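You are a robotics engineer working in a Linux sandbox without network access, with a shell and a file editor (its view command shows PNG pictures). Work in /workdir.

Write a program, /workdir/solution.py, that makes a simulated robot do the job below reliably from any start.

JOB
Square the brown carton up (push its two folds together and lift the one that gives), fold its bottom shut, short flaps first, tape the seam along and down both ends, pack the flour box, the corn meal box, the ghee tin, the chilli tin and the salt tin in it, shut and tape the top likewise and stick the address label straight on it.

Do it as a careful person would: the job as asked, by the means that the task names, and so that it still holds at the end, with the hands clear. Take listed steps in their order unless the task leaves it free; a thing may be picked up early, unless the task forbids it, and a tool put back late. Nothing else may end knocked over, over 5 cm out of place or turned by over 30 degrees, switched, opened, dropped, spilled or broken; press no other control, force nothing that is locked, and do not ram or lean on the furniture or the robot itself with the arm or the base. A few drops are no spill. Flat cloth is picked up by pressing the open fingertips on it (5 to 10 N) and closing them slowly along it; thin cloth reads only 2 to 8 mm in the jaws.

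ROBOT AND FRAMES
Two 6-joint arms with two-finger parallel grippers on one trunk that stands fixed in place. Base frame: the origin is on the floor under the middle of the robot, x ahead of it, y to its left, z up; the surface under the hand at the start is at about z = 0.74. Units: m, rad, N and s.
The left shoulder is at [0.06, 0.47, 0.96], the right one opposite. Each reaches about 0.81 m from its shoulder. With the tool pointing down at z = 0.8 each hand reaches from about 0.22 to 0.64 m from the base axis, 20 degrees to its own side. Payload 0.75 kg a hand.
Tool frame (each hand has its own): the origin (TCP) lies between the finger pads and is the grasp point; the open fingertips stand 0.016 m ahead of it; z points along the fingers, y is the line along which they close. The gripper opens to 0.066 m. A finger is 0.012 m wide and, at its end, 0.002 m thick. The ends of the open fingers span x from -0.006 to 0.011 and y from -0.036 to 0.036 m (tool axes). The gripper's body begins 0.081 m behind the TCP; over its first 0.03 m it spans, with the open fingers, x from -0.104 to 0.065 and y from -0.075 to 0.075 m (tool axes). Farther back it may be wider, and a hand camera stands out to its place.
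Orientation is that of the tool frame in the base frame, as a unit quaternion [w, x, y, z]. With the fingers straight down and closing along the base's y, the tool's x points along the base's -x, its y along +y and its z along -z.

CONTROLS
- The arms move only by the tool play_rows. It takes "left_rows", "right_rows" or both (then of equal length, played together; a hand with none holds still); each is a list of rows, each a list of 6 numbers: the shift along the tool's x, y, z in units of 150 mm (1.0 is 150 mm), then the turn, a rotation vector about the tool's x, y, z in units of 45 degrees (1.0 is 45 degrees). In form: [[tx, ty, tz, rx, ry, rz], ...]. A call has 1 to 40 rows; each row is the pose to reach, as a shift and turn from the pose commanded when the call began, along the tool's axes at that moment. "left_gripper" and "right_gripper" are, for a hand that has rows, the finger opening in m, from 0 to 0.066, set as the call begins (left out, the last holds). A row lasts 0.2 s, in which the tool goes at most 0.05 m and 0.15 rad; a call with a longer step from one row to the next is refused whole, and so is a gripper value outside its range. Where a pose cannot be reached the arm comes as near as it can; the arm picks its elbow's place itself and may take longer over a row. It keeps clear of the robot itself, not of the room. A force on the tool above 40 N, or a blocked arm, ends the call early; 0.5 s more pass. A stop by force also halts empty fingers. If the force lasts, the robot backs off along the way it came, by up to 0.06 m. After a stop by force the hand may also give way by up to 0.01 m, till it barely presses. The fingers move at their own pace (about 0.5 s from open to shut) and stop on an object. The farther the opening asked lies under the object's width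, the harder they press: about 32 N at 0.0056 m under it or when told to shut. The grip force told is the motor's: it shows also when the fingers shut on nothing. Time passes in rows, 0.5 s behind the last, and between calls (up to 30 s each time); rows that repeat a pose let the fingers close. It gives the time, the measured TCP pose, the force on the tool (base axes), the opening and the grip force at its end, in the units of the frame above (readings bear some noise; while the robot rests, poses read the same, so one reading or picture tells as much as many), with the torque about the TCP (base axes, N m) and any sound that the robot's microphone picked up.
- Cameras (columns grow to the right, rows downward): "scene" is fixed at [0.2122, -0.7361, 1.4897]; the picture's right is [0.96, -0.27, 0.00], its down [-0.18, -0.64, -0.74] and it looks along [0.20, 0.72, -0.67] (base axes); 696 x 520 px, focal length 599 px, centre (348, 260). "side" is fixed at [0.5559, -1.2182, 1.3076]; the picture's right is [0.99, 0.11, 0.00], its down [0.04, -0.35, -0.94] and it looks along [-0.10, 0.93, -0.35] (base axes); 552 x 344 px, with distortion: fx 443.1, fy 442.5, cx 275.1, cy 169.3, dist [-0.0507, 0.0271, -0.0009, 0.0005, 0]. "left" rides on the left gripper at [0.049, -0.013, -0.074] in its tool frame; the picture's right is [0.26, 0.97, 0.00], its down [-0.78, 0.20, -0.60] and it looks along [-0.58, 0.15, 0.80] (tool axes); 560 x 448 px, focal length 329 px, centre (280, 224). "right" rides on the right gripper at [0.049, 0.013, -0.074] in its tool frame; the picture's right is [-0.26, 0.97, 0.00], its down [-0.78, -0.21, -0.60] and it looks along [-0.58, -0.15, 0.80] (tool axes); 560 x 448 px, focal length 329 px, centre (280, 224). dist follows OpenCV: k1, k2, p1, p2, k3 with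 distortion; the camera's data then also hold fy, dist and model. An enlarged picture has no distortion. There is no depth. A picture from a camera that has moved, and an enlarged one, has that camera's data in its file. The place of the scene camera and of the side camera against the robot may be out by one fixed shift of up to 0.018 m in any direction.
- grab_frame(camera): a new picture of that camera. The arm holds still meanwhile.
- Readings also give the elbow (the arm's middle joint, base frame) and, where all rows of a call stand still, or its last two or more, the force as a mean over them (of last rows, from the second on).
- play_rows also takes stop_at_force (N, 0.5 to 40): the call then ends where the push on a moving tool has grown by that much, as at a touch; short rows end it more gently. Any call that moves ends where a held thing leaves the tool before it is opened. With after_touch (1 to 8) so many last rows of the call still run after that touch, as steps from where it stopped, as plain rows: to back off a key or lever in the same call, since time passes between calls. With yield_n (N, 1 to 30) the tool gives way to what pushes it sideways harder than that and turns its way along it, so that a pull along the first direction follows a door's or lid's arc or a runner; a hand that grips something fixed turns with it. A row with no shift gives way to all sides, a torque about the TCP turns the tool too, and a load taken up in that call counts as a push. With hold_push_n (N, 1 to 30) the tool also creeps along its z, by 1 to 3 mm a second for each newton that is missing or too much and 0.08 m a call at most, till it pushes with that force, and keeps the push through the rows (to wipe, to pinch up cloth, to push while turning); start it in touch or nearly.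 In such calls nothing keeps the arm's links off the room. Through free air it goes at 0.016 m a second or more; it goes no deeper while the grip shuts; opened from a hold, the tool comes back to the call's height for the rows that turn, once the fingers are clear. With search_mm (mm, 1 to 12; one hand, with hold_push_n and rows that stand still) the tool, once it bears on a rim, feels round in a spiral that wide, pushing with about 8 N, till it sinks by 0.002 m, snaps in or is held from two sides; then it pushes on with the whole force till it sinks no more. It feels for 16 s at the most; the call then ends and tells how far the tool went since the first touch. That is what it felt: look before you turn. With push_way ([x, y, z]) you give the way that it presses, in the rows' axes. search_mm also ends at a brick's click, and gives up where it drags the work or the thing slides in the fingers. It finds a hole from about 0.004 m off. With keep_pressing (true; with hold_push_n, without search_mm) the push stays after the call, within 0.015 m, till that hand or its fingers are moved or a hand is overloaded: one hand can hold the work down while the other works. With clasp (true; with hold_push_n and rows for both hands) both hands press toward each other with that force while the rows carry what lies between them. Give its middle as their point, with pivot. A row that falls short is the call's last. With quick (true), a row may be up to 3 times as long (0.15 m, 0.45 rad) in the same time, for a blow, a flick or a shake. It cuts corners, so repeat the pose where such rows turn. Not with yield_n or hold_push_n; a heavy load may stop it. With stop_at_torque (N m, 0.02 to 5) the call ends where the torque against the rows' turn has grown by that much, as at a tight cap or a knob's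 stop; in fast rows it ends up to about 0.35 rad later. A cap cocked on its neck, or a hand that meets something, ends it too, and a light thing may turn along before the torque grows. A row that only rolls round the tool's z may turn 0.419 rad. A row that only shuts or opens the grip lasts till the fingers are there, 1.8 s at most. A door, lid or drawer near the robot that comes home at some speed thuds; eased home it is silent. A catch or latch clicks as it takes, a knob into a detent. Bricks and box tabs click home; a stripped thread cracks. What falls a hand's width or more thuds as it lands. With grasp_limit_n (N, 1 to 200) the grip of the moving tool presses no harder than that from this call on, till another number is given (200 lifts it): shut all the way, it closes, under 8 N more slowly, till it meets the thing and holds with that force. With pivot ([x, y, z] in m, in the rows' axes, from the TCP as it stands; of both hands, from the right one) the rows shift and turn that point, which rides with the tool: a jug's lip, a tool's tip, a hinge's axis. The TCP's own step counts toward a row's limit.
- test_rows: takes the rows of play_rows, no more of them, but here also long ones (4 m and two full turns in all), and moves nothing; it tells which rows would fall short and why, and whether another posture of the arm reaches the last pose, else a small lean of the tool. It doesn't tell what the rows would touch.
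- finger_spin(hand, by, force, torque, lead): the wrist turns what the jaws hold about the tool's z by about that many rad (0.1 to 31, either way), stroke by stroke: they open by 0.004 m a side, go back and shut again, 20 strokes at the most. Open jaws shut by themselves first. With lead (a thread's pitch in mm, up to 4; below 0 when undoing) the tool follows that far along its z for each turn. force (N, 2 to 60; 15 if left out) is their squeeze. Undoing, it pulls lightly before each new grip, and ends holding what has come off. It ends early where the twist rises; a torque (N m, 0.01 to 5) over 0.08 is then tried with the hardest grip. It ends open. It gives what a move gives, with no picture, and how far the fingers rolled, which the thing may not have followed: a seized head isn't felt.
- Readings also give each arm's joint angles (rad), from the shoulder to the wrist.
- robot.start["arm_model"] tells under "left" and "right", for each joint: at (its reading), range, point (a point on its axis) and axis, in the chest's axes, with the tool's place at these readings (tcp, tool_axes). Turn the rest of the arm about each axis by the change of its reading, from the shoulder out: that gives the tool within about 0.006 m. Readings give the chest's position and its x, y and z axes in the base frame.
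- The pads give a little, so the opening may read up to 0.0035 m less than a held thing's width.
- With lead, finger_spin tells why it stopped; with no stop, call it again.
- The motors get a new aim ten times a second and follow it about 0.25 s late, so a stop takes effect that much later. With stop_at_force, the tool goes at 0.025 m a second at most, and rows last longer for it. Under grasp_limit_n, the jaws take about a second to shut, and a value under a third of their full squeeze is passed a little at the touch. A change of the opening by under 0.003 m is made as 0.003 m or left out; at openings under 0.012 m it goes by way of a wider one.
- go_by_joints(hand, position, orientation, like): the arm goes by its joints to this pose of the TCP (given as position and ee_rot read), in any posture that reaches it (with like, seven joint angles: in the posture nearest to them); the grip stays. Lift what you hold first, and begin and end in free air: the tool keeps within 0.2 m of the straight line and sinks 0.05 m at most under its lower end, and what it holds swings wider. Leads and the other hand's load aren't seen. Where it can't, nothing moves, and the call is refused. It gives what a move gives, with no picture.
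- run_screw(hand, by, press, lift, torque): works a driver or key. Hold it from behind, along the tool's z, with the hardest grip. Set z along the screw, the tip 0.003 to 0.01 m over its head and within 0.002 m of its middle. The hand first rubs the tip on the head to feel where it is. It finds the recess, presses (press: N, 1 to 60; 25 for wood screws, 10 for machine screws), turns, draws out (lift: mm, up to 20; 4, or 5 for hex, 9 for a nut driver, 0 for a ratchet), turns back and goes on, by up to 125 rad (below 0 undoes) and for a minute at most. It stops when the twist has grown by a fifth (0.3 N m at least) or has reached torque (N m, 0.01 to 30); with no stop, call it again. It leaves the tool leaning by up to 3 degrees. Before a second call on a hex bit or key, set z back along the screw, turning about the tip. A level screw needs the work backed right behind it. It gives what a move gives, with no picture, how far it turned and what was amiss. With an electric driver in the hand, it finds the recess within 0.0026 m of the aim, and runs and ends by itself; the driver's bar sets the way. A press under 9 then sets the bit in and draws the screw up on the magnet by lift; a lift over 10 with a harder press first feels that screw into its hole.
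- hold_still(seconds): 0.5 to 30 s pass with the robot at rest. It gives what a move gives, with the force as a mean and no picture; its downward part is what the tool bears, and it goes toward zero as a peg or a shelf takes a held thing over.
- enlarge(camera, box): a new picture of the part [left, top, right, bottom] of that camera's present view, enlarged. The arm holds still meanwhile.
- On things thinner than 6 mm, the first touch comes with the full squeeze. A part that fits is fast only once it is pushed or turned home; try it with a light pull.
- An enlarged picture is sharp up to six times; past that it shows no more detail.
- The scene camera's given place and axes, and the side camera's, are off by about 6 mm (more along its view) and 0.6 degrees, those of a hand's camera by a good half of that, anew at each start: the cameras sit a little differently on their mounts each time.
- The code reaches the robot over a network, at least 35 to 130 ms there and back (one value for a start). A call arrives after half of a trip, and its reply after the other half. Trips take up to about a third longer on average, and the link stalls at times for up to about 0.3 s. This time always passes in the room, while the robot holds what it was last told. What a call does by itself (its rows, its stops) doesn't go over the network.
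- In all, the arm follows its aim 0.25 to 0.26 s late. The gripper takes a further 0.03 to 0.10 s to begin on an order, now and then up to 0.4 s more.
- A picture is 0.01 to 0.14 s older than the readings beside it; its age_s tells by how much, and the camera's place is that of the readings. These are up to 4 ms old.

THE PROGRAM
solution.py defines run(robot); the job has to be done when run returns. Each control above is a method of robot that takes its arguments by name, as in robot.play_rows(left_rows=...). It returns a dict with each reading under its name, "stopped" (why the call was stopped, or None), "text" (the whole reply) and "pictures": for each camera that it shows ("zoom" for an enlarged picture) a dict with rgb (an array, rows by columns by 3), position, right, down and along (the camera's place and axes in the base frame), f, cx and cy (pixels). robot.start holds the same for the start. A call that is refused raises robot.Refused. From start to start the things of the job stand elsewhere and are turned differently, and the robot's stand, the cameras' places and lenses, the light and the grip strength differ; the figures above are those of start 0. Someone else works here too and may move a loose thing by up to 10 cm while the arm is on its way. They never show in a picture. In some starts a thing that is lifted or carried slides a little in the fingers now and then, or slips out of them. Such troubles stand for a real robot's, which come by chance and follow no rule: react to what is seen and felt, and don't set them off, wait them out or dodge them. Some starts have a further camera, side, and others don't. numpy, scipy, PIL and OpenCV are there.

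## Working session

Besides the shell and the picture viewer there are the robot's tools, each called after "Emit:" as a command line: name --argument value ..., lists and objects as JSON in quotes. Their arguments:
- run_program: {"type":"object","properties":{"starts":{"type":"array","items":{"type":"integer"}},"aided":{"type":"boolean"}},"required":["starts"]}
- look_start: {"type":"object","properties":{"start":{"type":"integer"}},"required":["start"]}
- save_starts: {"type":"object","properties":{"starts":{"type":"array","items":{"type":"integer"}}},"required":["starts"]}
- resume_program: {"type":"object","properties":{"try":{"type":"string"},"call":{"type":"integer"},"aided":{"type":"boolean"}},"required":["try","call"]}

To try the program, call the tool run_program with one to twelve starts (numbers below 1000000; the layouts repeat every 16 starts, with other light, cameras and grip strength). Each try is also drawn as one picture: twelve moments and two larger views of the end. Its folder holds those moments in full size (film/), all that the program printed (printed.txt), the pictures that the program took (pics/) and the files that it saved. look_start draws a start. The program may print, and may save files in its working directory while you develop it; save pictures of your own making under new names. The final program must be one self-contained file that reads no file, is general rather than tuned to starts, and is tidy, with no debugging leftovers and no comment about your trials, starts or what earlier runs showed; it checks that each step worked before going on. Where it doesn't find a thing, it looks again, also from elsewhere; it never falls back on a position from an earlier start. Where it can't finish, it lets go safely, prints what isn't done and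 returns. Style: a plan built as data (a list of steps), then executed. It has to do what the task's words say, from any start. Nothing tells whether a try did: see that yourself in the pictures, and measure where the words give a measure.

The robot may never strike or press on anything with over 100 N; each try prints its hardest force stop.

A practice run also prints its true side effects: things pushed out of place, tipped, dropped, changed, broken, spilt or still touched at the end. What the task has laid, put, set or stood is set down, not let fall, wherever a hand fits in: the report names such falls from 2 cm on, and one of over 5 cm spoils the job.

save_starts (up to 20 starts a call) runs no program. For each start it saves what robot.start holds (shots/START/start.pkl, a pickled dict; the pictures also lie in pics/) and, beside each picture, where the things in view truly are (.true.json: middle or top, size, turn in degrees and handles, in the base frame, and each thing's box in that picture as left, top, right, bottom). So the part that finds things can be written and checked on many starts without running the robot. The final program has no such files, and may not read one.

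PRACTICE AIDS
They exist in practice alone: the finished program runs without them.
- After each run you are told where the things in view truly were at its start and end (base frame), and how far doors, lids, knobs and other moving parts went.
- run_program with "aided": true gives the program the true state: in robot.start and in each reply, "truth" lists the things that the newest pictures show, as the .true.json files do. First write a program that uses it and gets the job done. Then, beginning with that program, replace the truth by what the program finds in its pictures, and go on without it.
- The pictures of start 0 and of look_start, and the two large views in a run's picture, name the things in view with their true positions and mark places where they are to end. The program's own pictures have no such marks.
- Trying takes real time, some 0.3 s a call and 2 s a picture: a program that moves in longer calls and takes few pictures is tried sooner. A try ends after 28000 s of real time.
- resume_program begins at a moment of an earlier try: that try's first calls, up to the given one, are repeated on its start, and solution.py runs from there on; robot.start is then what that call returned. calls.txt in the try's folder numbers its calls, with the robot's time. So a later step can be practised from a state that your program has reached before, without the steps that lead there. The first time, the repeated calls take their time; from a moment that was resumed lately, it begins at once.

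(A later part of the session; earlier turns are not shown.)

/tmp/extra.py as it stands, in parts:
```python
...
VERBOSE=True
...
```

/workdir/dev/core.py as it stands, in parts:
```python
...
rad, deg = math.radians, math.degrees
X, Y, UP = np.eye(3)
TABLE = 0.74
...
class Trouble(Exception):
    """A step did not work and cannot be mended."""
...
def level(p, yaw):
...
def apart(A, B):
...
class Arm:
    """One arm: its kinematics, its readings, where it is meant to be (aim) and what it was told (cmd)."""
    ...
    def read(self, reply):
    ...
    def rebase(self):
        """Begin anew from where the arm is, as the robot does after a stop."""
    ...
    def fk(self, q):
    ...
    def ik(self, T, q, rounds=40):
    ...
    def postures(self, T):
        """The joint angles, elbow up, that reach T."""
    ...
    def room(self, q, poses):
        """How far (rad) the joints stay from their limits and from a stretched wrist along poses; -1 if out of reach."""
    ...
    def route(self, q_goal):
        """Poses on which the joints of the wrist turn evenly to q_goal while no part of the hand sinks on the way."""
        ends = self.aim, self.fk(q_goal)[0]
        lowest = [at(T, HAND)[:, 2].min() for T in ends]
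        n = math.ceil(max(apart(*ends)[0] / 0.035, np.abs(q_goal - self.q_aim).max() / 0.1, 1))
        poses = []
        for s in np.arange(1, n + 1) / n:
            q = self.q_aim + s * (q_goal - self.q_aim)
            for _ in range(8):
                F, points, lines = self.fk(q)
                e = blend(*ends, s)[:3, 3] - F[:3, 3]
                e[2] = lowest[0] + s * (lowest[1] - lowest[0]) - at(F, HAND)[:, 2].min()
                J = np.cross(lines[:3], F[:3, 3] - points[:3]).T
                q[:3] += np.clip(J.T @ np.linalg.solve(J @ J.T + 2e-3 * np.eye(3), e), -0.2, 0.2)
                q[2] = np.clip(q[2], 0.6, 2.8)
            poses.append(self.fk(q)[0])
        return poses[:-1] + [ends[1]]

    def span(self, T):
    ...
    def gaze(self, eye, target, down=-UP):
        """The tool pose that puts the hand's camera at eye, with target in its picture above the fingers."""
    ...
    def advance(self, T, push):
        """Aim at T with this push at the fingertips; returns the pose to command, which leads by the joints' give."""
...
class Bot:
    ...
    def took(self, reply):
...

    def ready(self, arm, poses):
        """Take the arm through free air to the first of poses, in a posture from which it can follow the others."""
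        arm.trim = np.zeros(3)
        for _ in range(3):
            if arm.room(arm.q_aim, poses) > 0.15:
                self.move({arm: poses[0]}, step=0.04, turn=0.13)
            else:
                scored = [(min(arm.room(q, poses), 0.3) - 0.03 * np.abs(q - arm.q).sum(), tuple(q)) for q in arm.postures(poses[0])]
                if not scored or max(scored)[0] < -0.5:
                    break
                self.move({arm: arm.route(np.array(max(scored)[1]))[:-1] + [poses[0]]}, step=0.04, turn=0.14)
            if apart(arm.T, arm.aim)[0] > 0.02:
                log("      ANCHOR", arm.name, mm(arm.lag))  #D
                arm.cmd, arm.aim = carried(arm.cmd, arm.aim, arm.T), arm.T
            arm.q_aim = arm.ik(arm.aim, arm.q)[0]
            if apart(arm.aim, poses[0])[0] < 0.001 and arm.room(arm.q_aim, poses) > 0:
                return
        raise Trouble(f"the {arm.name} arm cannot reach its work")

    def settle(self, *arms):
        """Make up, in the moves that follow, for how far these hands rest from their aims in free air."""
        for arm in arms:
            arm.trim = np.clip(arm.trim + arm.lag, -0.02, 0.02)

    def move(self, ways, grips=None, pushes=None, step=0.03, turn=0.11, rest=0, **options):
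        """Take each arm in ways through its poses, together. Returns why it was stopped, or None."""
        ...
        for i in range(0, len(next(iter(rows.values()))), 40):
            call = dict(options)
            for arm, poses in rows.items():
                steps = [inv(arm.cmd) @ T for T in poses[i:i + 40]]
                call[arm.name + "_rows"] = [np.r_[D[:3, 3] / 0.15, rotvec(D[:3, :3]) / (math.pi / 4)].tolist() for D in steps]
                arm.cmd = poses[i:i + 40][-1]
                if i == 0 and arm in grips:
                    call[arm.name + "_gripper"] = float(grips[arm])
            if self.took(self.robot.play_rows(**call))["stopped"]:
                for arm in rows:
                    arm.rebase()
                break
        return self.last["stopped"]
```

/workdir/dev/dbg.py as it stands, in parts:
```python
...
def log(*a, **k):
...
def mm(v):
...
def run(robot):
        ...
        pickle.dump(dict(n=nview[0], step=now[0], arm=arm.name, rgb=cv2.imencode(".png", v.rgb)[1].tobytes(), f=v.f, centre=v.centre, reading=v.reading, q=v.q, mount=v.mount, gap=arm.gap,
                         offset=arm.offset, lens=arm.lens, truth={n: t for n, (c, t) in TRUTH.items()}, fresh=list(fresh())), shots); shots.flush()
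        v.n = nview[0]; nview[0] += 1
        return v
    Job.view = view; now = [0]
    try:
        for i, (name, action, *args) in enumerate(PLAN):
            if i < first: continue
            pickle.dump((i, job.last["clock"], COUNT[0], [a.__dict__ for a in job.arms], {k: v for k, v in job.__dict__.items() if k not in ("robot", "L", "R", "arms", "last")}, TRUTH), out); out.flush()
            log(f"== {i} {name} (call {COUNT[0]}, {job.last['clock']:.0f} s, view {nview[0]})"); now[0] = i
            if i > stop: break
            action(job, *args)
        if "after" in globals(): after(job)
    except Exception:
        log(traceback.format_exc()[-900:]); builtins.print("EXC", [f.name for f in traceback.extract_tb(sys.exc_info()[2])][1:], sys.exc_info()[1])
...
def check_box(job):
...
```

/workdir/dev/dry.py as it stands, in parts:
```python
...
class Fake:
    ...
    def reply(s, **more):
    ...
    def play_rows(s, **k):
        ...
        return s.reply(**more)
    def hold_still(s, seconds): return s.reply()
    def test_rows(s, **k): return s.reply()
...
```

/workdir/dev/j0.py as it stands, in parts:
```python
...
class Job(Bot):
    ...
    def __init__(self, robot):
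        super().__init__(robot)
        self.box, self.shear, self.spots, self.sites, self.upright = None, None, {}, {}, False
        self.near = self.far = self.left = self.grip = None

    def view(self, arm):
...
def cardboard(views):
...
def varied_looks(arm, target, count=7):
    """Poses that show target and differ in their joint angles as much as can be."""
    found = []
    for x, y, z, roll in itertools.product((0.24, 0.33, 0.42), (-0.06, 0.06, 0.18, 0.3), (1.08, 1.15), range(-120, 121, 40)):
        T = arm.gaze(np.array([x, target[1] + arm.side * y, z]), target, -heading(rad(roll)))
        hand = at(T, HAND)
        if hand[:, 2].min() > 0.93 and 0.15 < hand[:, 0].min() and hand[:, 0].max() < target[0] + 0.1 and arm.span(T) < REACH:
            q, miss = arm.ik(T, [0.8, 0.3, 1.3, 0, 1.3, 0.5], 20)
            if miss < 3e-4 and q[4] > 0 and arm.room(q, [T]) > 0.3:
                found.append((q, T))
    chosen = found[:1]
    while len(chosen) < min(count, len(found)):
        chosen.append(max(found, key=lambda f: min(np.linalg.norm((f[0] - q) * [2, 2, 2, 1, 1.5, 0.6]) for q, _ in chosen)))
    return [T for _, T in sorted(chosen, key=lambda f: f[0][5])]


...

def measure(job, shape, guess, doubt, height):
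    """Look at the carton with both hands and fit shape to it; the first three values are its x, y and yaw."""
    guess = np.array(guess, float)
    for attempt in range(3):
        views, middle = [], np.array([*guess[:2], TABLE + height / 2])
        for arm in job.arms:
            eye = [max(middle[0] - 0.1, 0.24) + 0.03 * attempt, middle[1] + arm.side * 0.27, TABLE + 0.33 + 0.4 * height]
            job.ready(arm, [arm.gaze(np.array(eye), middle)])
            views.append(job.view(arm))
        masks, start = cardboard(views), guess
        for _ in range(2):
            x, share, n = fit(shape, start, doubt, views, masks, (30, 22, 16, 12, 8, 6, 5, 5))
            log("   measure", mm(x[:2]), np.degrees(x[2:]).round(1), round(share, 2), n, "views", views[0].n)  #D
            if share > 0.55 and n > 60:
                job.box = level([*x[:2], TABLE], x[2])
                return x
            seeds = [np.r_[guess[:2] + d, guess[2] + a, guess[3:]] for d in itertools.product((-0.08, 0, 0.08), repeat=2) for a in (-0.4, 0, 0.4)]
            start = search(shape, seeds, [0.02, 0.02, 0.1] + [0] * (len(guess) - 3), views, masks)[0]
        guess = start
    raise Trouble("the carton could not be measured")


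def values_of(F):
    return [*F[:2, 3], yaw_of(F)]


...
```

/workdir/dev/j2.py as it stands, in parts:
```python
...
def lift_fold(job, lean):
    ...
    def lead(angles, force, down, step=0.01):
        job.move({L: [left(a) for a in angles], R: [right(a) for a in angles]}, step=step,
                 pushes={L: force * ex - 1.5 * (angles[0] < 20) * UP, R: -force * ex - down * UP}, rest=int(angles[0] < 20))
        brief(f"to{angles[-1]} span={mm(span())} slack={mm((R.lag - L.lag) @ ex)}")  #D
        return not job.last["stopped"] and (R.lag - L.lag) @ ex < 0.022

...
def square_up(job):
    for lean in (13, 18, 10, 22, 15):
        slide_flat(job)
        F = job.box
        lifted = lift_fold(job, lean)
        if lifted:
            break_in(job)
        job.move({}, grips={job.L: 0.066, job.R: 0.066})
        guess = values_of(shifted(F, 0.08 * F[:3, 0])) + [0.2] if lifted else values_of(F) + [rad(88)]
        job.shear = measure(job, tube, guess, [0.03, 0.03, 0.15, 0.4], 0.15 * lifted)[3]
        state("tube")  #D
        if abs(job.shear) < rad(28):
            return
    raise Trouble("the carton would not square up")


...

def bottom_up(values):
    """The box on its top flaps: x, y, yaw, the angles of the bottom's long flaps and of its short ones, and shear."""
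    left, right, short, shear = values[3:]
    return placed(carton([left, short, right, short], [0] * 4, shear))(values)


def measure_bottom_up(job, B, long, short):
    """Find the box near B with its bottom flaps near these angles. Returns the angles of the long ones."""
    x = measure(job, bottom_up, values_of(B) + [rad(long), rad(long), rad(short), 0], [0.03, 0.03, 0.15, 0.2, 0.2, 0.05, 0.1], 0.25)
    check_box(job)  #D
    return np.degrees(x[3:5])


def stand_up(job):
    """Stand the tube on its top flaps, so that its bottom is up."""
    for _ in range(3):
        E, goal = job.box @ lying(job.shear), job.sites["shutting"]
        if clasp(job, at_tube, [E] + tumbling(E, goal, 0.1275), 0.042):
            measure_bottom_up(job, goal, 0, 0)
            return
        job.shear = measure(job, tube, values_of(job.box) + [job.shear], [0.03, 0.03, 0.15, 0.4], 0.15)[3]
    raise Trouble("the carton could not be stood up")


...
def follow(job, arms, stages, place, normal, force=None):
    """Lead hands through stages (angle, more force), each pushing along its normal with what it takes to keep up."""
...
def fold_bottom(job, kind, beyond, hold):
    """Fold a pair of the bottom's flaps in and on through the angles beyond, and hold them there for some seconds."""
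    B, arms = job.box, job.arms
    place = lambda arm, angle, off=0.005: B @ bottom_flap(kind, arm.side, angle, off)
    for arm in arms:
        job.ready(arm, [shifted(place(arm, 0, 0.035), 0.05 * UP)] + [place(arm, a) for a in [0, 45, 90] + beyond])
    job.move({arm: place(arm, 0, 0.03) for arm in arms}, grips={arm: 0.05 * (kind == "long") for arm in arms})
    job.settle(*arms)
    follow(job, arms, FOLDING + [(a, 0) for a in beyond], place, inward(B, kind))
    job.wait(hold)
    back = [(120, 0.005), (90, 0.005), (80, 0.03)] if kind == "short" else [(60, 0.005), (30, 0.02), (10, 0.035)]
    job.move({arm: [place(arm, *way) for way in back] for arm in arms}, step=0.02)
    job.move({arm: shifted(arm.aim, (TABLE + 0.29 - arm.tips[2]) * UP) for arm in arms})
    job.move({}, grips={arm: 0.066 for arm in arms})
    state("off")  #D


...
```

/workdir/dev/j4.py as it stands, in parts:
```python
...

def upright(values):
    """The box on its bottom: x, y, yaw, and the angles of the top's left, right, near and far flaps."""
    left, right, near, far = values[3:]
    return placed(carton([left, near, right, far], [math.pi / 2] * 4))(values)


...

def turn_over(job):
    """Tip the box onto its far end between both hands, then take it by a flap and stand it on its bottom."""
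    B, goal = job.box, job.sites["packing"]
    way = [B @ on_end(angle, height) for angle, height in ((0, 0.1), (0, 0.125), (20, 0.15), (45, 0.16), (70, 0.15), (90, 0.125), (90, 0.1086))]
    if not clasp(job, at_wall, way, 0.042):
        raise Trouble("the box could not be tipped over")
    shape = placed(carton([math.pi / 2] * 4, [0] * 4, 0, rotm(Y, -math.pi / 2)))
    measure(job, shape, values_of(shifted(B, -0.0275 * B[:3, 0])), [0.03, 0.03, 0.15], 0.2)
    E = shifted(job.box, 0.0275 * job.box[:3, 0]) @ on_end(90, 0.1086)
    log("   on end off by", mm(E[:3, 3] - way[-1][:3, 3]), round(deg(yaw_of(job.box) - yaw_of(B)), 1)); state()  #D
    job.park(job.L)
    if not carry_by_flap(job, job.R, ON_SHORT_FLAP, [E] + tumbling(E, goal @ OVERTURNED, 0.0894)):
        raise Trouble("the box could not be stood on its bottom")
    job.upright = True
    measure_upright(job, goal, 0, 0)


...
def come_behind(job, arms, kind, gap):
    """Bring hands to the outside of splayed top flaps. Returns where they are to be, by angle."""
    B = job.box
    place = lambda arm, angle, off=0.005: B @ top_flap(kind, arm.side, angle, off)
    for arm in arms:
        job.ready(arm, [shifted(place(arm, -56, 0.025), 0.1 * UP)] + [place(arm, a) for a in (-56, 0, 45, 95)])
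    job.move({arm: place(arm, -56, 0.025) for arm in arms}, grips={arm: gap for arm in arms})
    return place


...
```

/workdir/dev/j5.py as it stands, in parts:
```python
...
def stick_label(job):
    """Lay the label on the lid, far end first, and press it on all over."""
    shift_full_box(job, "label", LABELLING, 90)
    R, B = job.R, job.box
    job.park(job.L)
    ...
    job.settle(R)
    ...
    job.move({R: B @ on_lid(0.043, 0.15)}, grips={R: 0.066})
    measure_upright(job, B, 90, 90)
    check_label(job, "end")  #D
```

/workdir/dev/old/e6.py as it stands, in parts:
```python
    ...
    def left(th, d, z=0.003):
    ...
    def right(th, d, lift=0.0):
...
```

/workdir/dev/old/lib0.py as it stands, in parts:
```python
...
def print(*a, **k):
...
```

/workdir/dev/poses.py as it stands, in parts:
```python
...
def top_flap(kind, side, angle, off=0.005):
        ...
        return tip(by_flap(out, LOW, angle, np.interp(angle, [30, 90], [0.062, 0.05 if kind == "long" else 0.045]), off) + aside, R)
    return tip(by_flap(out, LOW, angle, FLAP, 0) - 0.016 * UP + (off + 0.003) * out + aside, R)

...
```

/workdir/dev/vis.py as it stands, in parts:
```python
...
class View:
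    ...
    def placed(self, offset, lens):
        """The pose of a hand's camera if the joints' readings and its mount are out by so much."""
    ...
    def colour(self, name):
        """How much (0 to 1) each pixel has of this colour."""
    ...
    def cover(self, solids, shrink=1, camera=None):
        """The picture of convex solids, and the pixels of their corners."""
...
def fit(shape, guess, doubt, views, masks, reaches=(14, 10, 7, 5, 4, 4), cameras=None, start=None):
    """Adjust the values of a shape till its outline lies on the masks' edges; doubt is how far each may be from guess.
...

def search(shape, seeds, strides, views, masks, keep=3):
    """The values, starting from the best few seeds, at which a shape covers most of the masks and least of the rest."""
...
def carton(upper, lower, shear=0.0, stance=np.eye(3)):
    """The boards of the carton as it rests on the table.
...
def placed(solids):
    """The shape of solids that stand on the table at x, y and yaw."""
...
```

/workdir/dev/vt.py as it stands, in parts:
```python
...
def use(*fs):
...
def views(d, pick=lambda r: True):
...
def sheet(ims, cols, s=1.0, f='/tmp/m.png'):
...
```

View /tmp/m.png

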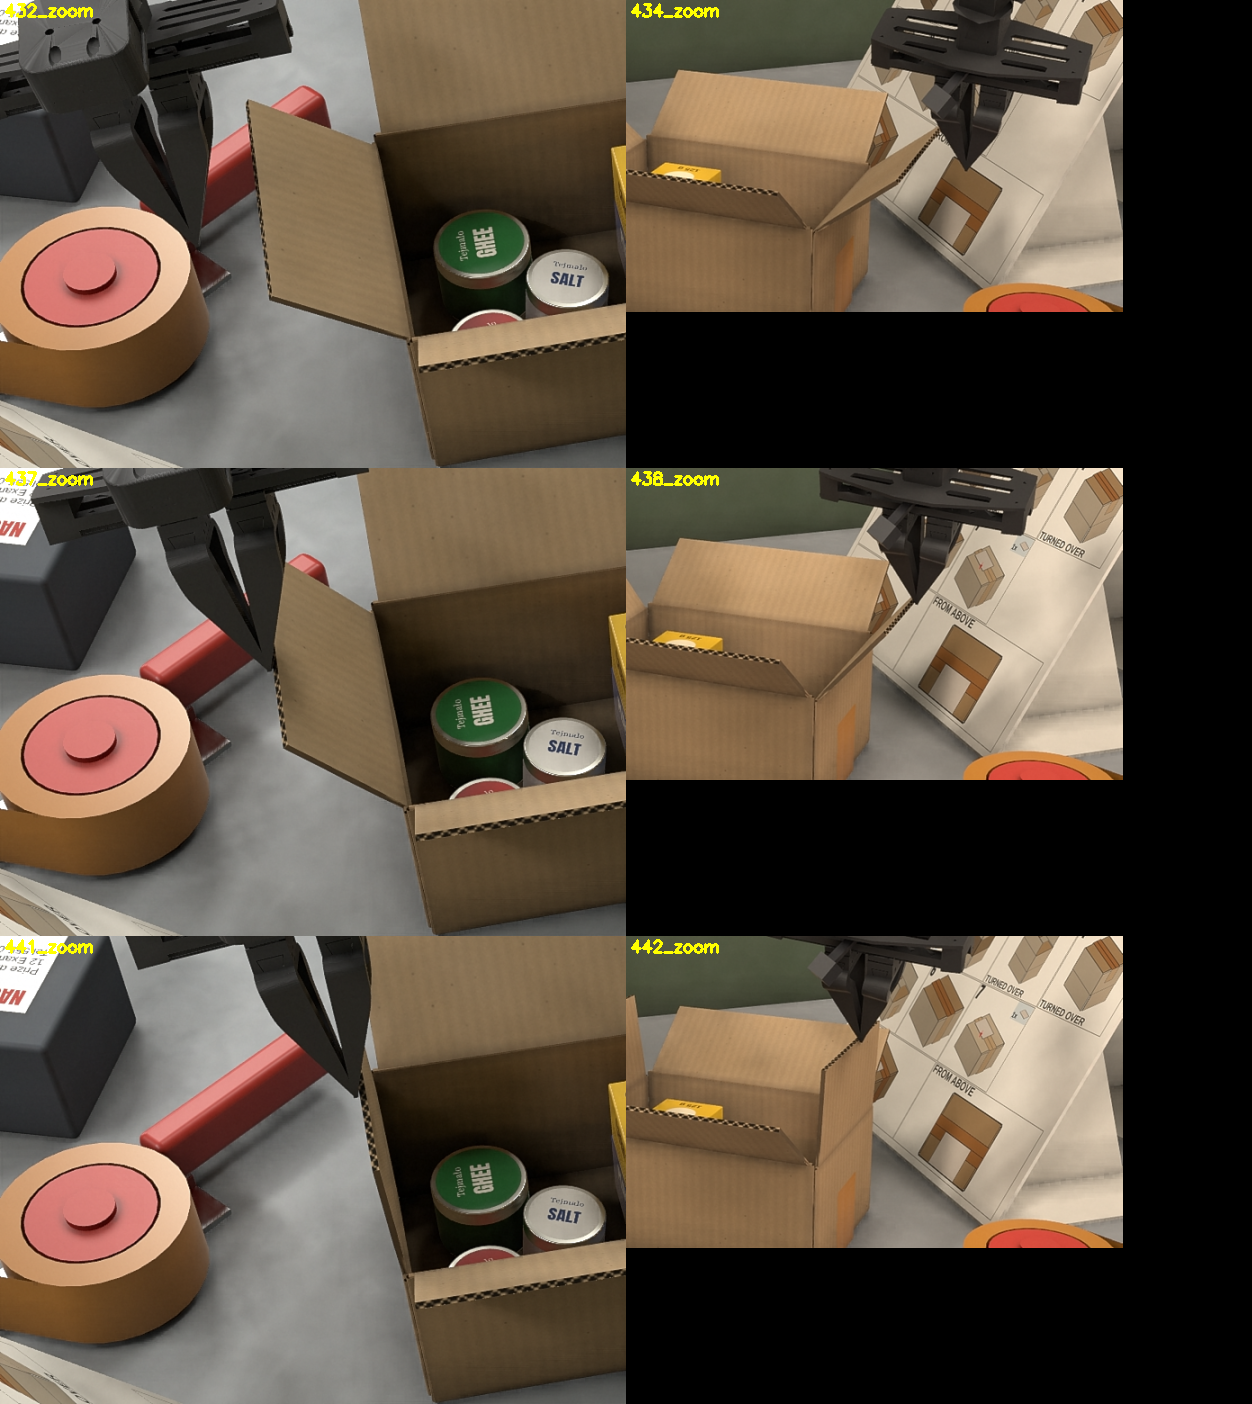

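```bash
cd /workdir/dev && python3 - <<'EOF'
s=open('core.py').read()
s=s.replace('''                self.move({arm: arm.route(np.array''','''                log("      route", arm.name, arm.q_aim.round(2), np.round(max(scored)[1], 2))  #D
                self.move({arm: arm.route(np.array''')
open('core.py','w').write(s)
EOF
./b; python3 dry.py 8; grep -E "^==|route" /tmp/dry/log.txt | cut -c1-130
```

```text
start 8: 441 calls, 1102 s 0 == 15 take the hands away (cal
== 2 make room (call 2, 4 s, view 0)
== 3 square the carton up (call 2, 4 s, view 0)
      route left [-0.09 -0.31  2.56  1.39  1.12  0.73] [ 0.35  0.27  1.87  0.29  0.96 -1.47]
== 4 stand it bottom up (call 30, 77 s, view 4)
      route left [ 0.31 -0.43  2.44  1.43  0.83  1.07] [ 0.34  0.25  2.16 -1.36 -1.16 -0.07]
      route right [ 0.41 -0.41  2.41  1.47  0.73  1.08] [ 0.46  0.12  2.35 -1.07 -1.   -0.22]
      route left [ 0.32  0.28  1.96 -1.62 -1.35  1.72] [ 0.55 -0.66  2.45 -1.9  -0.65 -1.7 ]
      route right [ 0.27  0.27  1.98 -1.65 -1.39  1.7 ] [ 0.45 -0.7   2.47 -1.91 -0.76 -1.72]
== 5 fold the bottom's short flaps (call 43, 127 s, view 6)
      route left [ 0.55 -0.66  2.45 -1.9  -0.65 -1.7 ] [0.66 0.   1.77 0.56 1.04 0.45]
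      route right [ 0.45 -0.7   2.47 -1.91 -0.76 -1.72] [ 0.61 -0.04  1.82  0.57  1.06  0.4 ]
== 6 fold the bottom's long flaps (call 67, 176 s, view 8)
      route left [ 0.54 -0.64  2.44  1.25  0.67  1.43] [ 0.53  0.3   1.47  0.9   1.3  -1.61]
      route left [ 0.55  0.31  1.46  0.9   1.29 -1.6 ] [ 0.54 -0.64  2.44  1.25  0.67  1.43]
== 7 tape the bottom (call 97, 242 s, view 12)
      route right [ 0.57 -0.05  2.   -0.    0.49  2.88] [ 0.74  0.22  1.72 -0.47  0.86 -2.13]
      route left [ 0.45  0.29  1.51  0.86  1.35 -1.68] [ 0.54 -0.64  2.44  1.25  0.67  1.43]
      route right [ 0.95  0.07  2.05 -1.    0.78 -1.51] [ 0.43 -0.68  2.46 -1.9  -0.77 -1.74]
== 8 turn the box over (call 142, 353 s, view 16)
      route left [ 0.54 -0.64  2.44  1.25  0.67  1.43] [ 0.41  0.39  1.93 -1.53 -1.47  0.04]
      route left [ 0.38  0.63  1.46 -1.61 -1.56  1.83] [ 0.51 -0.51  2.42 -1.76 -0.66 -1.9 ]
      route right [ 0.51  0.04  2.46 -0.88 -1.08  1.27] [ 0.32 -0.57  2.46  1.34  0.84  1.22]
      route left [ 0.51 -0.51  2.42 -1.76 -0.66 -1.9 ] [ 0.48 -0.18  1.87  0.    1.45  0.48]
      route right [ 0.32 -0.57  2.46  1.34  0.84  1.22] [ 1.72  0.44  1.82 -1.64  1.49  0.7 ]
== 9 open its top wide (call 168, 443 s, view 20)
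      route left [ 0.19 -0.56  2.51  1.35  0.95  1.11] [ 0.68  0.65  0.91  0.49  1.63 -1.67]
      route left [ 0.57  0.72  0.69  0.49  1.81 -1.69] [ 0.19 -0.56  2.51  1.35  0.95  1.11]
      route left [ 0.19 -0.56  2.51  1.35  0.95  1.11] [ 0.98  0.08  1.8  -0.11  0.86 -1.32]
      route left [ 1.01 -0.11  1.91 -0.12  0.93 -1.29] [ 0.19 -0.56  2.51  1.35  0.95  1.11]
== 10 pack the goods (call 205, 535 s, view 24)
      route left [ 0.44 -0.79  2.46  0.    0.94  2.88] [ 0.45 -0.39  2.44 -0.    0.83 -0.  ]
      route left [ 0.93  0.73  0.76  0.14  1.44 -0.56] [-0.41 -0.43  2.36  0.01  0.51  2.88]
      route left [-0.   -0.67  2.35  0.    1.11  2.88] [-0.   -0.55  2.57 -0.    0.86 -0.  ]
      route left [ 0.95  0.47  1.22 -0.05  1.19  0.18] [ 0.05 -0.51  2.42  0.    0.53  2.88]
      route left [-0.1  -0.1   2.05  0.01  0.49  2.88] [-0.09  0.61  1.11 -0.    1.43 -1.25]
== 11 fold the top's short flaps (call 269, 709 s, view 36)
      route left [ 0.19 -0.56  2.51  1.35  0.95  1.11] [ 1.01 -0.09  1.95 -0.02  1.2  -1.34]
      route left [ 0.99 -0.02  1.77 -0.1   0.99 -1.33] [ 0.19 -0.56  2.51  1.35  0.95  1.11]
== 12 fold the top's long flaps (call 294, 763 s, view 38)
      route left [ 0.19 -0.56  2.51  1.35  0.95  1.11] [ 0.92  0.31  1.67  2.59 -0.45 -0.83]
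      route left [ 0.82  0.31  1.66  2.72 -0.41 -1.02] [ 0.61  0.53  1.06 -0.    1.56 -1.74]
      route left [ 0.65  0.52  0.99  0.38  1.68 -1.67] [ 0.19 -0.56  2.51  1.35  0.95  1.11]
== 13 tape the top (call 338, 837 s, view 40)
      route left [ 0.19 -0.56  2.51  1.35  0.95  1.11] [ 0.52  0.74  0.92  0.5   1.62 -1.85]
      route left [ 0.5   0.58  0.98  0.52  1.63 -1.66] [ 0.25 -0.55  2.5   1.37  0.9   1.12]
      route right [ 0.57 -0.05  2.   -0.    0.49  2.88] [ 0.74  0.22  1.72 -0.47  0.86 -2.13]
      route left [ 0.36  0.68  1.12  0.8   1.6  -1.91] [ 0.25 -0.55  2.5   1.37  0.9   1.12]
      route right [ 0.95  0.07  2.05 -1.    0.78 -1.51] [ 0.55 -0.45  2.44 -1.66 -0.61 -2.  ]
== 14 stick the label on (call 394, 981 s, view 46)
      route left [ 0.25 -0.55  2.5   1.37  0.9   1.12] [ 0.52  0.6   1.18  0.53  1.43 -1.75]
      route right [ 0.55 -0.45  2.44 -1.67 -0.61 -2.  ] [ 1.04  0.14  1.91 -0.07  0.58  0.13]
      route left [ 0.56  0.53  1.05  0.52  1.54 -1.55] [ 0.42 -0.53  2.49  1.41  0.74  1.15]
      route right [ 0.26 -0.53  2.43 -0.    0.54  2.88] [-0.14 -0.15  2.88  2.24  0.6   1.98]
      route right [-0.06 -0.18  2.8   2.52  0.99  1.86] [ 1.3   0.75  0.78 -0.83  1.78  0.14]
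== 15 take the hands away (call 439, 1095 s, view 51)
```

```bash
cd /workdir/dev && python3 - <<'EOF'
s=open('core.py').read()
s=s.replace('''        """Poses on which the joints of the wrist turn evenly to q_goal while no part of the hand sinks on the way."""''','''        """Joint angles by which the wrist turns evenly to q_goal while no part of the hand sinks on the way."""''')
s=s.replace('''        poses = []
        for s in np.arange(1, n + 1) / n:''','''        way = []
        for s in np.arange(1, n) / n:''')
s=s.replace('''            poses.append(self.fk(q)[0])
        return poses[:-1] + [ends[1]]
''','''            way.append(q)
        return way + [q_goal]
''')
a=s.index('    def ready(self'); b=s.index('    def settle(')
s=s[:a]+'''    def tell(self, arm, T, q):
        """Command the pose T outright, in the posture q."""
        x, y, z, w = Rotation.from_matrix(T[:3, :3]).as_quat()
        like = np.insert(q, 2, 0.0).tolist()
        try:
            self.took(self.robot.go_by_joints(hand=arm.name, position=T[:3, 3].tolist(), orientation=[w, x, y, z], like=like))
        except self.robot.Refused as e:
            log("      REFUSED", e)  #D
            return False
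        arm.cmd = T
        return not self.last["stopped"]

    def anchor(self, arm):
        """Make the arm's command the pose that it has, after it has fallen short."""
        log("      ANCHOR", arm.name, mm(arm.lag))  #D
        arm.rebase()
        self.tell(arm, arm.cmd, arm.q)

    def change_posture(self, arm, q_goal):
        """Go to q_goal by rows, but by the joints where the wrist passes through its stretched position."""
        log("      route", arm.name, arm.q_aim.round(2), q_goal.round(2)) if VERBOSE else 0  #D
        way, side = arm.route(q_goal), np.sign(arm.q_aim[4])
        before = [q for q in way if q[4] * side > 0.25 or q_goal[4] * side > 0]
        after = [q for q in way[len(before):] if q[4] * side < -0.25] or way[len(before):][-1:]
        if before and self.move({arm: [arm.fk(q)[0] for q in before]}, step=0.04, turn=0.14):
            return
        if after:
            arm.q_aim = after[0]
            if not self.tell(arm, arm.advance(arm.fk(after[0])[0], arm.push), after[0]):
                return self.anchor(arm)
            self.move({arm: [arm.fk(q)[0] for q in after]}, step=0.04, turn=0.14)

    def ready(self, arm, poses):
        """Take the arm through free air to the first of poses, in a posture from which it can follow the others."""
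        arm.trim = np.zeros(3)
        for _ in range(3):
            if arm.room(arm.q_aim, poses) > 0.15:
                self.move({arm: poses[0]}, step=0.04, turn=0.13)
            else:
                scored = [(min(arm.room(q, poses), 0.3) - 0.03 * np.abs(q - arm.q).sum(), tuple(q)) for q in arm.postures(poses[0])]
                if not scored or max(scored)[0] < -0.5:
                    break
                self.change_posture(arm, np.array(max(scored)[1]))
            if apart(arm.T, arm.aim)[0] > 0.025:
                self.anchor(arm)
            arm.q_aim = arm.ik(arm.aim, arm.q)[0]
            if apart(arm.aim, poses[0])[0] < 0.001 and arm.room(arm.q_aim, poses) > 0:
                return
        raise Trouble(f"the {arm.name} arm cannot reach its work")

'''+s[b:]
s=s.replace('''            if self.took(self.robot.play_rows(**call))["stopped"]:
                for arm in rows:
                    arm.rebase()
                break
        return self.last["stopped"]
''','''            stopped = self.took(self.robot.play_rows(**call))["stopped"]
            if stopped or "out of reach" in self.last["text"]:
                for arm in rows:
                    (Arm.rebase if stopped else self.anchor)(arm)
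                return stopped or "out of reach"
        return None
''')
s=s.replace("except self.robot.Refused as e:\n","except self.robot.Refused:\n").replace('log("      REFUSED", e)','log("      REFUSED", sys.exc_info()[1])')
open('core.py','w').write(s)
s=open('dry.py').read()
s=s.replace("    def hold_still(","    def go_by_joints(s, **k): s.r['clock'] += 1; return s.reply()\n    def hold_still(")
open('dry.py','w').write(s)
EOF
grep -n 'last\["stopped"\]' j*.py; ./b; python3 dry.py 8
```

```text
j2.py:79:        return not job.last["stopped"] and (R.lag - L.lag) @ ex < 0.022
start 8: 458 calls, 1099 s 0 == 15 take the hands away (cal
```

```bash
cd /workdir/dev && python3 - <<'EOF'
import re
def sub(f, a, b, n=1):
    s=open(f).read(); assert a in s, (f, a); open(f,'w').write(s.replace(a,b) if n==0 else s.replace(a,b,n))
def cut(f, a, b, new):
    s=open(f).read(); i=s.index(a); j=s.index(b,i) if b else len(s); open(f,'w').write(s[:i]+new+s[j:])

cut('vis.py','def search(','    found = []\n    for best','''def coverage(shape, views, masks):
    """A score, by a shape's values, of how much it covers of the masks and how little of the rest."""
    gains = [cv2.resize((2 * mask - 1) * (1 - view.hidden), None, fx=0.25, fy=0.25, interpolation=cv2.INTER_AREA)
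             for view, mask in zip(views, masks)]

    def score(x):
        solids = shape(x)
        return sum(float(gain[view.cover(solids, 4)[0] > 0].sum()) for view, gain in zip(views, gains))

    return score


def swing(score, x, hinges):
    """The values x, with the angles of these hinges changed where another one scores clearly better."""
    for i in hinges:
        tried = [np.r_[x[:i], rad(angle), x[i + 1:]] for angle in range(-70, 91, 10)]
        scores = np.array([score(values) for values in tried])
        if scores.max() > score(x) + 50:
            x = min(itertools.compress(tried, scores > scores.max() - 10), key=lambda values: abs(values[i] - x[i]))
    return x


def search(shape, seeds, strides, views, masks, keep=3):
    """The values, starting from the best few seeds, at which a shape covers the masks best."""
    score = coverage(shape, views, masks)
''')
sub('vis.py','''    score = coverage(shape, views, masks)
    found = []
''','''    score, found = coverage(shape, views, masks), []
''')
cut('j0.py','def measure(','def values_of','''def measure(job, shape, guess, doubt, height, hinges=()):
    """Look at the carton with both hands and fit shape to it; the first three values are its x, y and yaw."""
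    guess = np.array(guess, float)
    for attempt in range(3):
        job.views, middle = [], np.array([*guess[:2], TABLE + height / 2])
        for arm in job.arms:
            eye = [max(middle[0] - 0.1, 0.24) + 0.03 * attempt, middle[1] + arm.side * 0.27, TABLE + 0.33 + 0.4 * height]
            job.ready(arm, [arm.gaze(np.array(eye), middle)])
            job.views.append(job.view(arm))
        masks, start = cardboard(job.views), guess
        for _ in range(4):
            x, share, n = fit(shape, start, doubt, job.views, masks, (30, 22, 16, 12, 8, 6, 5, 5))
            log("   measure", mm(x[:2]), np.degrees(x[2:]).round(1), round(share, 2), n, "views", job.views[0].n)  #D
            start = swing(coverage(shape, job.views, masks), x, hinges)
            if start is x and share > 0.55 and n > 60:
                job.box = level([*x[:2], TABLE], x[2])
                return x
            if share < 0.45 or start is x:
                shifts = itertools.product((-0.12, -0.06, 0, 0.06, 0.12), repeat=2)
                seeds = [np.r_[guess[:2] + d, guess[2] + a, rest[3:]] for d in shifts for a in (-0.4, 0, 0.4) for rest in (guess, start)]
                start = search(shape, seeds, [0.02, 0.02, 0.1] + [0] * (len(guess) - 3), job.views, masks)[0]
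        guess = start
    raise Trouble("the carton could not be measured")


''')
sub('j0.py','''        self.near = self.far = self.left = self.grip = None
''','''        self.near = self.far = self.left = self.grip = self.flaps = self.views = None
''')
open('j0.py','a').write('''

def standing(job):
    """The shape of the standing box: x, y, yaw, the angles of its left, right, near and far upper flaps, and shear."""
    return lambda v: placed(carton([v[3], v[5], v[4], v[6]], [job.upright * math.pi / 2] * 4, v[7]))(v)


def measure_box(job, B, long, short):
    """Find the standing box near B, and the angles of its upper flaps, which should be near these."""
    guess = values_of(B) + [rad(long), rad(long), rad(short), rad(short), 0]
    doubt = [0.03, 0.03, 0.15, 0.2, 0.2] + [0.05 if short > 80 else 0.2] * 2 + [0.02 if job.upright else 0.1]
    job.flaps = np.degrees(measure(job, standing(job), guess, doubt, 0.16 if job.upright else 0.25, range(3, 7))[3:7])
    check_box(job)  #D
''')
cut('j2.py','def bottom_up(','def stand_up','')
cut('j4.py','def upright(','def turn_over','')
for f in ('j2.py','j3.py','j4.py','j5.py'):
    s=open(f).read(); s=s.replace('measure_bottom_up','measure_box').replace('measure_upright','measure_box'); open(f,'w').write(s)
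sub('j2.py','''        job.move({L: [left(a) for a in angles], R: [right(a) for a in angles]}, step=step,
                 pushes={L: force * ex - 1.5 * (angles[0] < 20) * UP, R: -force * ex - down * UP}, rest=int(angles[0] < 20))
''','''        low = angles[0] < 20
        stopped = job.move({L: [left(a) for a in angles], R: [right(a) for a in angles]}, step=step, rest=int(low),
                           pushes={L: force * ex - 1.5 * low * UP, R: -force * ex - down * UP})
''')
sub('j2.py','return not job.last["stopped"] and','return not stopped and')
sub('j2.py','0.15 * lifted)[3]','0.15 * lifted, [3])[3]')
sub('j2.py','[0.03, 0.03, 0.15, 0.4], 0.15)[3]','[0.03, 0.03, 0.15, 0.4], 0.15, [3])[3]')
sub('j4.py','''    job.move({arm: place(arm, -56, 0.025) for arm in arms}, grips={arm: gap for arm in arms})
''','''    job.move({arm: place(arm, -56, 0.025) for arm in arms}, grips={arm: gap for arm in arms}, rest=1)
    job.settle(*arms)
''')
sub('j4.py','''grips={arm: 0.05 * (kind == "long") for arm in arms})
    follow(''','''grips={arm: 0.05 * (kind == "long") for arm in arms})
    job.settle(*arms)
    follow(''')
sub('poses.py','FLAP, 0) - 0.016 * UP','FLAP, 0) - 0.019 * UP')
sub('dbg.py','if k not in ("robot", "L", "R", "arms", "last")','if k not in ("robot", "L", "R", "arms", "last", "views")')
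EOF
cat vt.py; ls ../runs/09[5-7]*/views.pkl
```

```text
import pickle, glob, json, sys, time
for f in ('core', 'vis'): exec(open(f'/workdir/dev/{f}.py').read())
def use(*fs):
    for f in fs: exec(open(f'/workdir/dev/{f}.py').read(), globals())
np.set_printoptions(precision=3, suppress=True, linewidth=200)
def mm(v): return str(np.round(np.asarray(v) * 1000).astype(int).tolist()).replace(', ', ',')
def log(*a, **k): pass
def runs(p): return sorted(glob.glob(f'/workdir/runs/{p}*'), key=lambda d: (d.split('_')[0], int(d.split('start')[1])))
def views(d, pick=lambda r: True):
    if '/' not in d: d = runs(d)[0]
    f = open(d + '/views.pkl', 'rb'); arms = {}
    for v in pickle.load(f):
        a = Arm.__new__(Arm); a.__dict__.update(v); arms[a.name] = a
    out = []
    while True:
        try: r = pickle.load(f)
        except EOFError: break
        if not pick(r): continue
        a = arms[r['arm']]; a.reading, a.q, a.offset, a.lens, a.gap = r['reading'], r['q'], r['offset'], r['lens'], r['gap']
        a.T = a.corrected(a.reading, a.q, a.offset)
        C = r['reading'] @ r['mount']
        v = View(dict(rgb=cv2.imdecode(np.frombuffer(r['rgb'], np.uint8), 1), f=r['f'], cx=r['centre'][0], cy=r['centre'][1], position=C[:3, 3], right=C[:3, 0], down=C[:3, 1], along=C[:3, 2]), a)
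        v.n, v.step, v.truth, v.fresh, v.T = r['n'], r['step'], r['truth'], r['fresh'], a.T; out.append(v)
    return out
def draw(view, solids, col=(0, 255, 0), im=None, k=1):
    im = cv2.resize(view.rgb, None, fx=k, fy=k, interpolation=cv2.INTER_CUBIC) if im is None else im
    u = view.pixels(np.concatenate(solids)); i, j, t, n = view.outline(solids, None, 3)
    for p in u[i] * (1 - t) + u[j] * t: cv2.circle(im, tuple(np.round(((p + 0.5) * k - 0.5) * 4).astype(int).tolist()), 2, col, -1, cv2.LINE_AA, 2)
    return im
def crop(view, im, p, r, size=200, k=1):
    u = (view.pixels(np.asarray(p)) + 0.5) * k - 0.5; s = size / (2 * k * r * view.f / np.linalg.norm(p - view.camera[:3, 3]))
    return cv2.warpAffine(im, np.array([[s, 0, size / 2 - s * u[0]], [0, s, size / 2 - s * u[1]]]), (size, size), flags=cv2.INTER_CUBIC)
def sheet(ims, cols, s=1.0, f='/tmp/m.png'):
    ims = [cv2.resize(i if i.dtype == np.uint8 else (np.clip(i, 0, 1) * 255).astype(np.uint8), None, fx=s, fy=s, interpolation=cv2.INTER_AREA) for i in ims]
    H, W = max(i.shape[0] for i in ims), max(i.shape[1] for i in ims)
    M = np.zeros((H * ((len(ims) + cols - 1) // cols), W * min(cols, len(ims)), 3), np.uint8)
    for k, im in enumerate(ims): M[k // cols * H:k // cols * H + im.shape[0], k % cols * W:k % cols * W + im.shape[1]] = im if im.ndim == 3 else im[..., None]
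    cv2.imwrite(f, M[:, :, ::-1])
../runs/095_start8/views.pkl
../runs/096_start8/views.pkl
../runs/097_start8/views.pkl
```

```bash
cd /workdir/dev && cat > /tmp/t.py <<'EOF'
exec(open('/workdir/dev/vt.py').read()); use('j0','j1','poses')
V=views('096',lambda r:r['n'] in (0,1,2,3))
W=views('097',lambda r:r['n'] in (17,19,20))
sheet([V[2].rgb,V[3].rgb,V[2].colour('orange'),V[3].colour('orange'),W[1].rgb,W[2].rgb],2,0.9)
class J: upright=True
x=np.r_[0.395,0.046,np.radians([137.2,-52.6,-50.7,59.2,60,0])]
t=time.time(); print(np.degrees(swing(coverage(standing(J),W[1:],cardboard(W[1:])),x,range(3,7))),time.time()-t)
V2=views('095',lambda r:r['n'] in (4,5,6,7))
J.upright=False
for vs,sh in ((V2[:2],88),(V2[:2],0),(V2[2:],88),(V2[2:],0)):
    x=np.r_[0.357,-0.001,np.radians([90.3,0,0,sh,sh,0])]; sc=coverage(standing(J),vs,cardboard(vs))
    print(np.degrees(swing(sc,x,range(3,7))), [round(sc(np.r_[x[:5],rad(a),x[6:]])-sc(x)) for a in (0,30,60,90)], [round(sc(np.r_[x[:6],rad(a),0])-sc(x)) for a in (0,30,60,90)])
EOF
python3 /tmp/t.py
```

```text
[ 22.632   2.636 137.2   -52.6   -50.7    59.2   -50.      0.   ] 0.05429863929748535
[20.455 -0.057 90.3    0.    30.    10.     0.     0.   ] [371, 213, 1, 0] [302, 126, 0, 0]
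[20.455 -0.057 90.3    0.     0.     0.     0.     0.   ] [0, -158, -370, -371] [0, -176, -303, -302]
[20.455 -0.057 90.3    0.     0.    88.    88.     0.   ] [-412, -216, -2, 0] [-353, -173, 0, 0]
[20.455 -0.057 90.3    0.     0.    60.    60.     0.   ] [0, 195, 410, 412] [0, 180, 353, 353]
```

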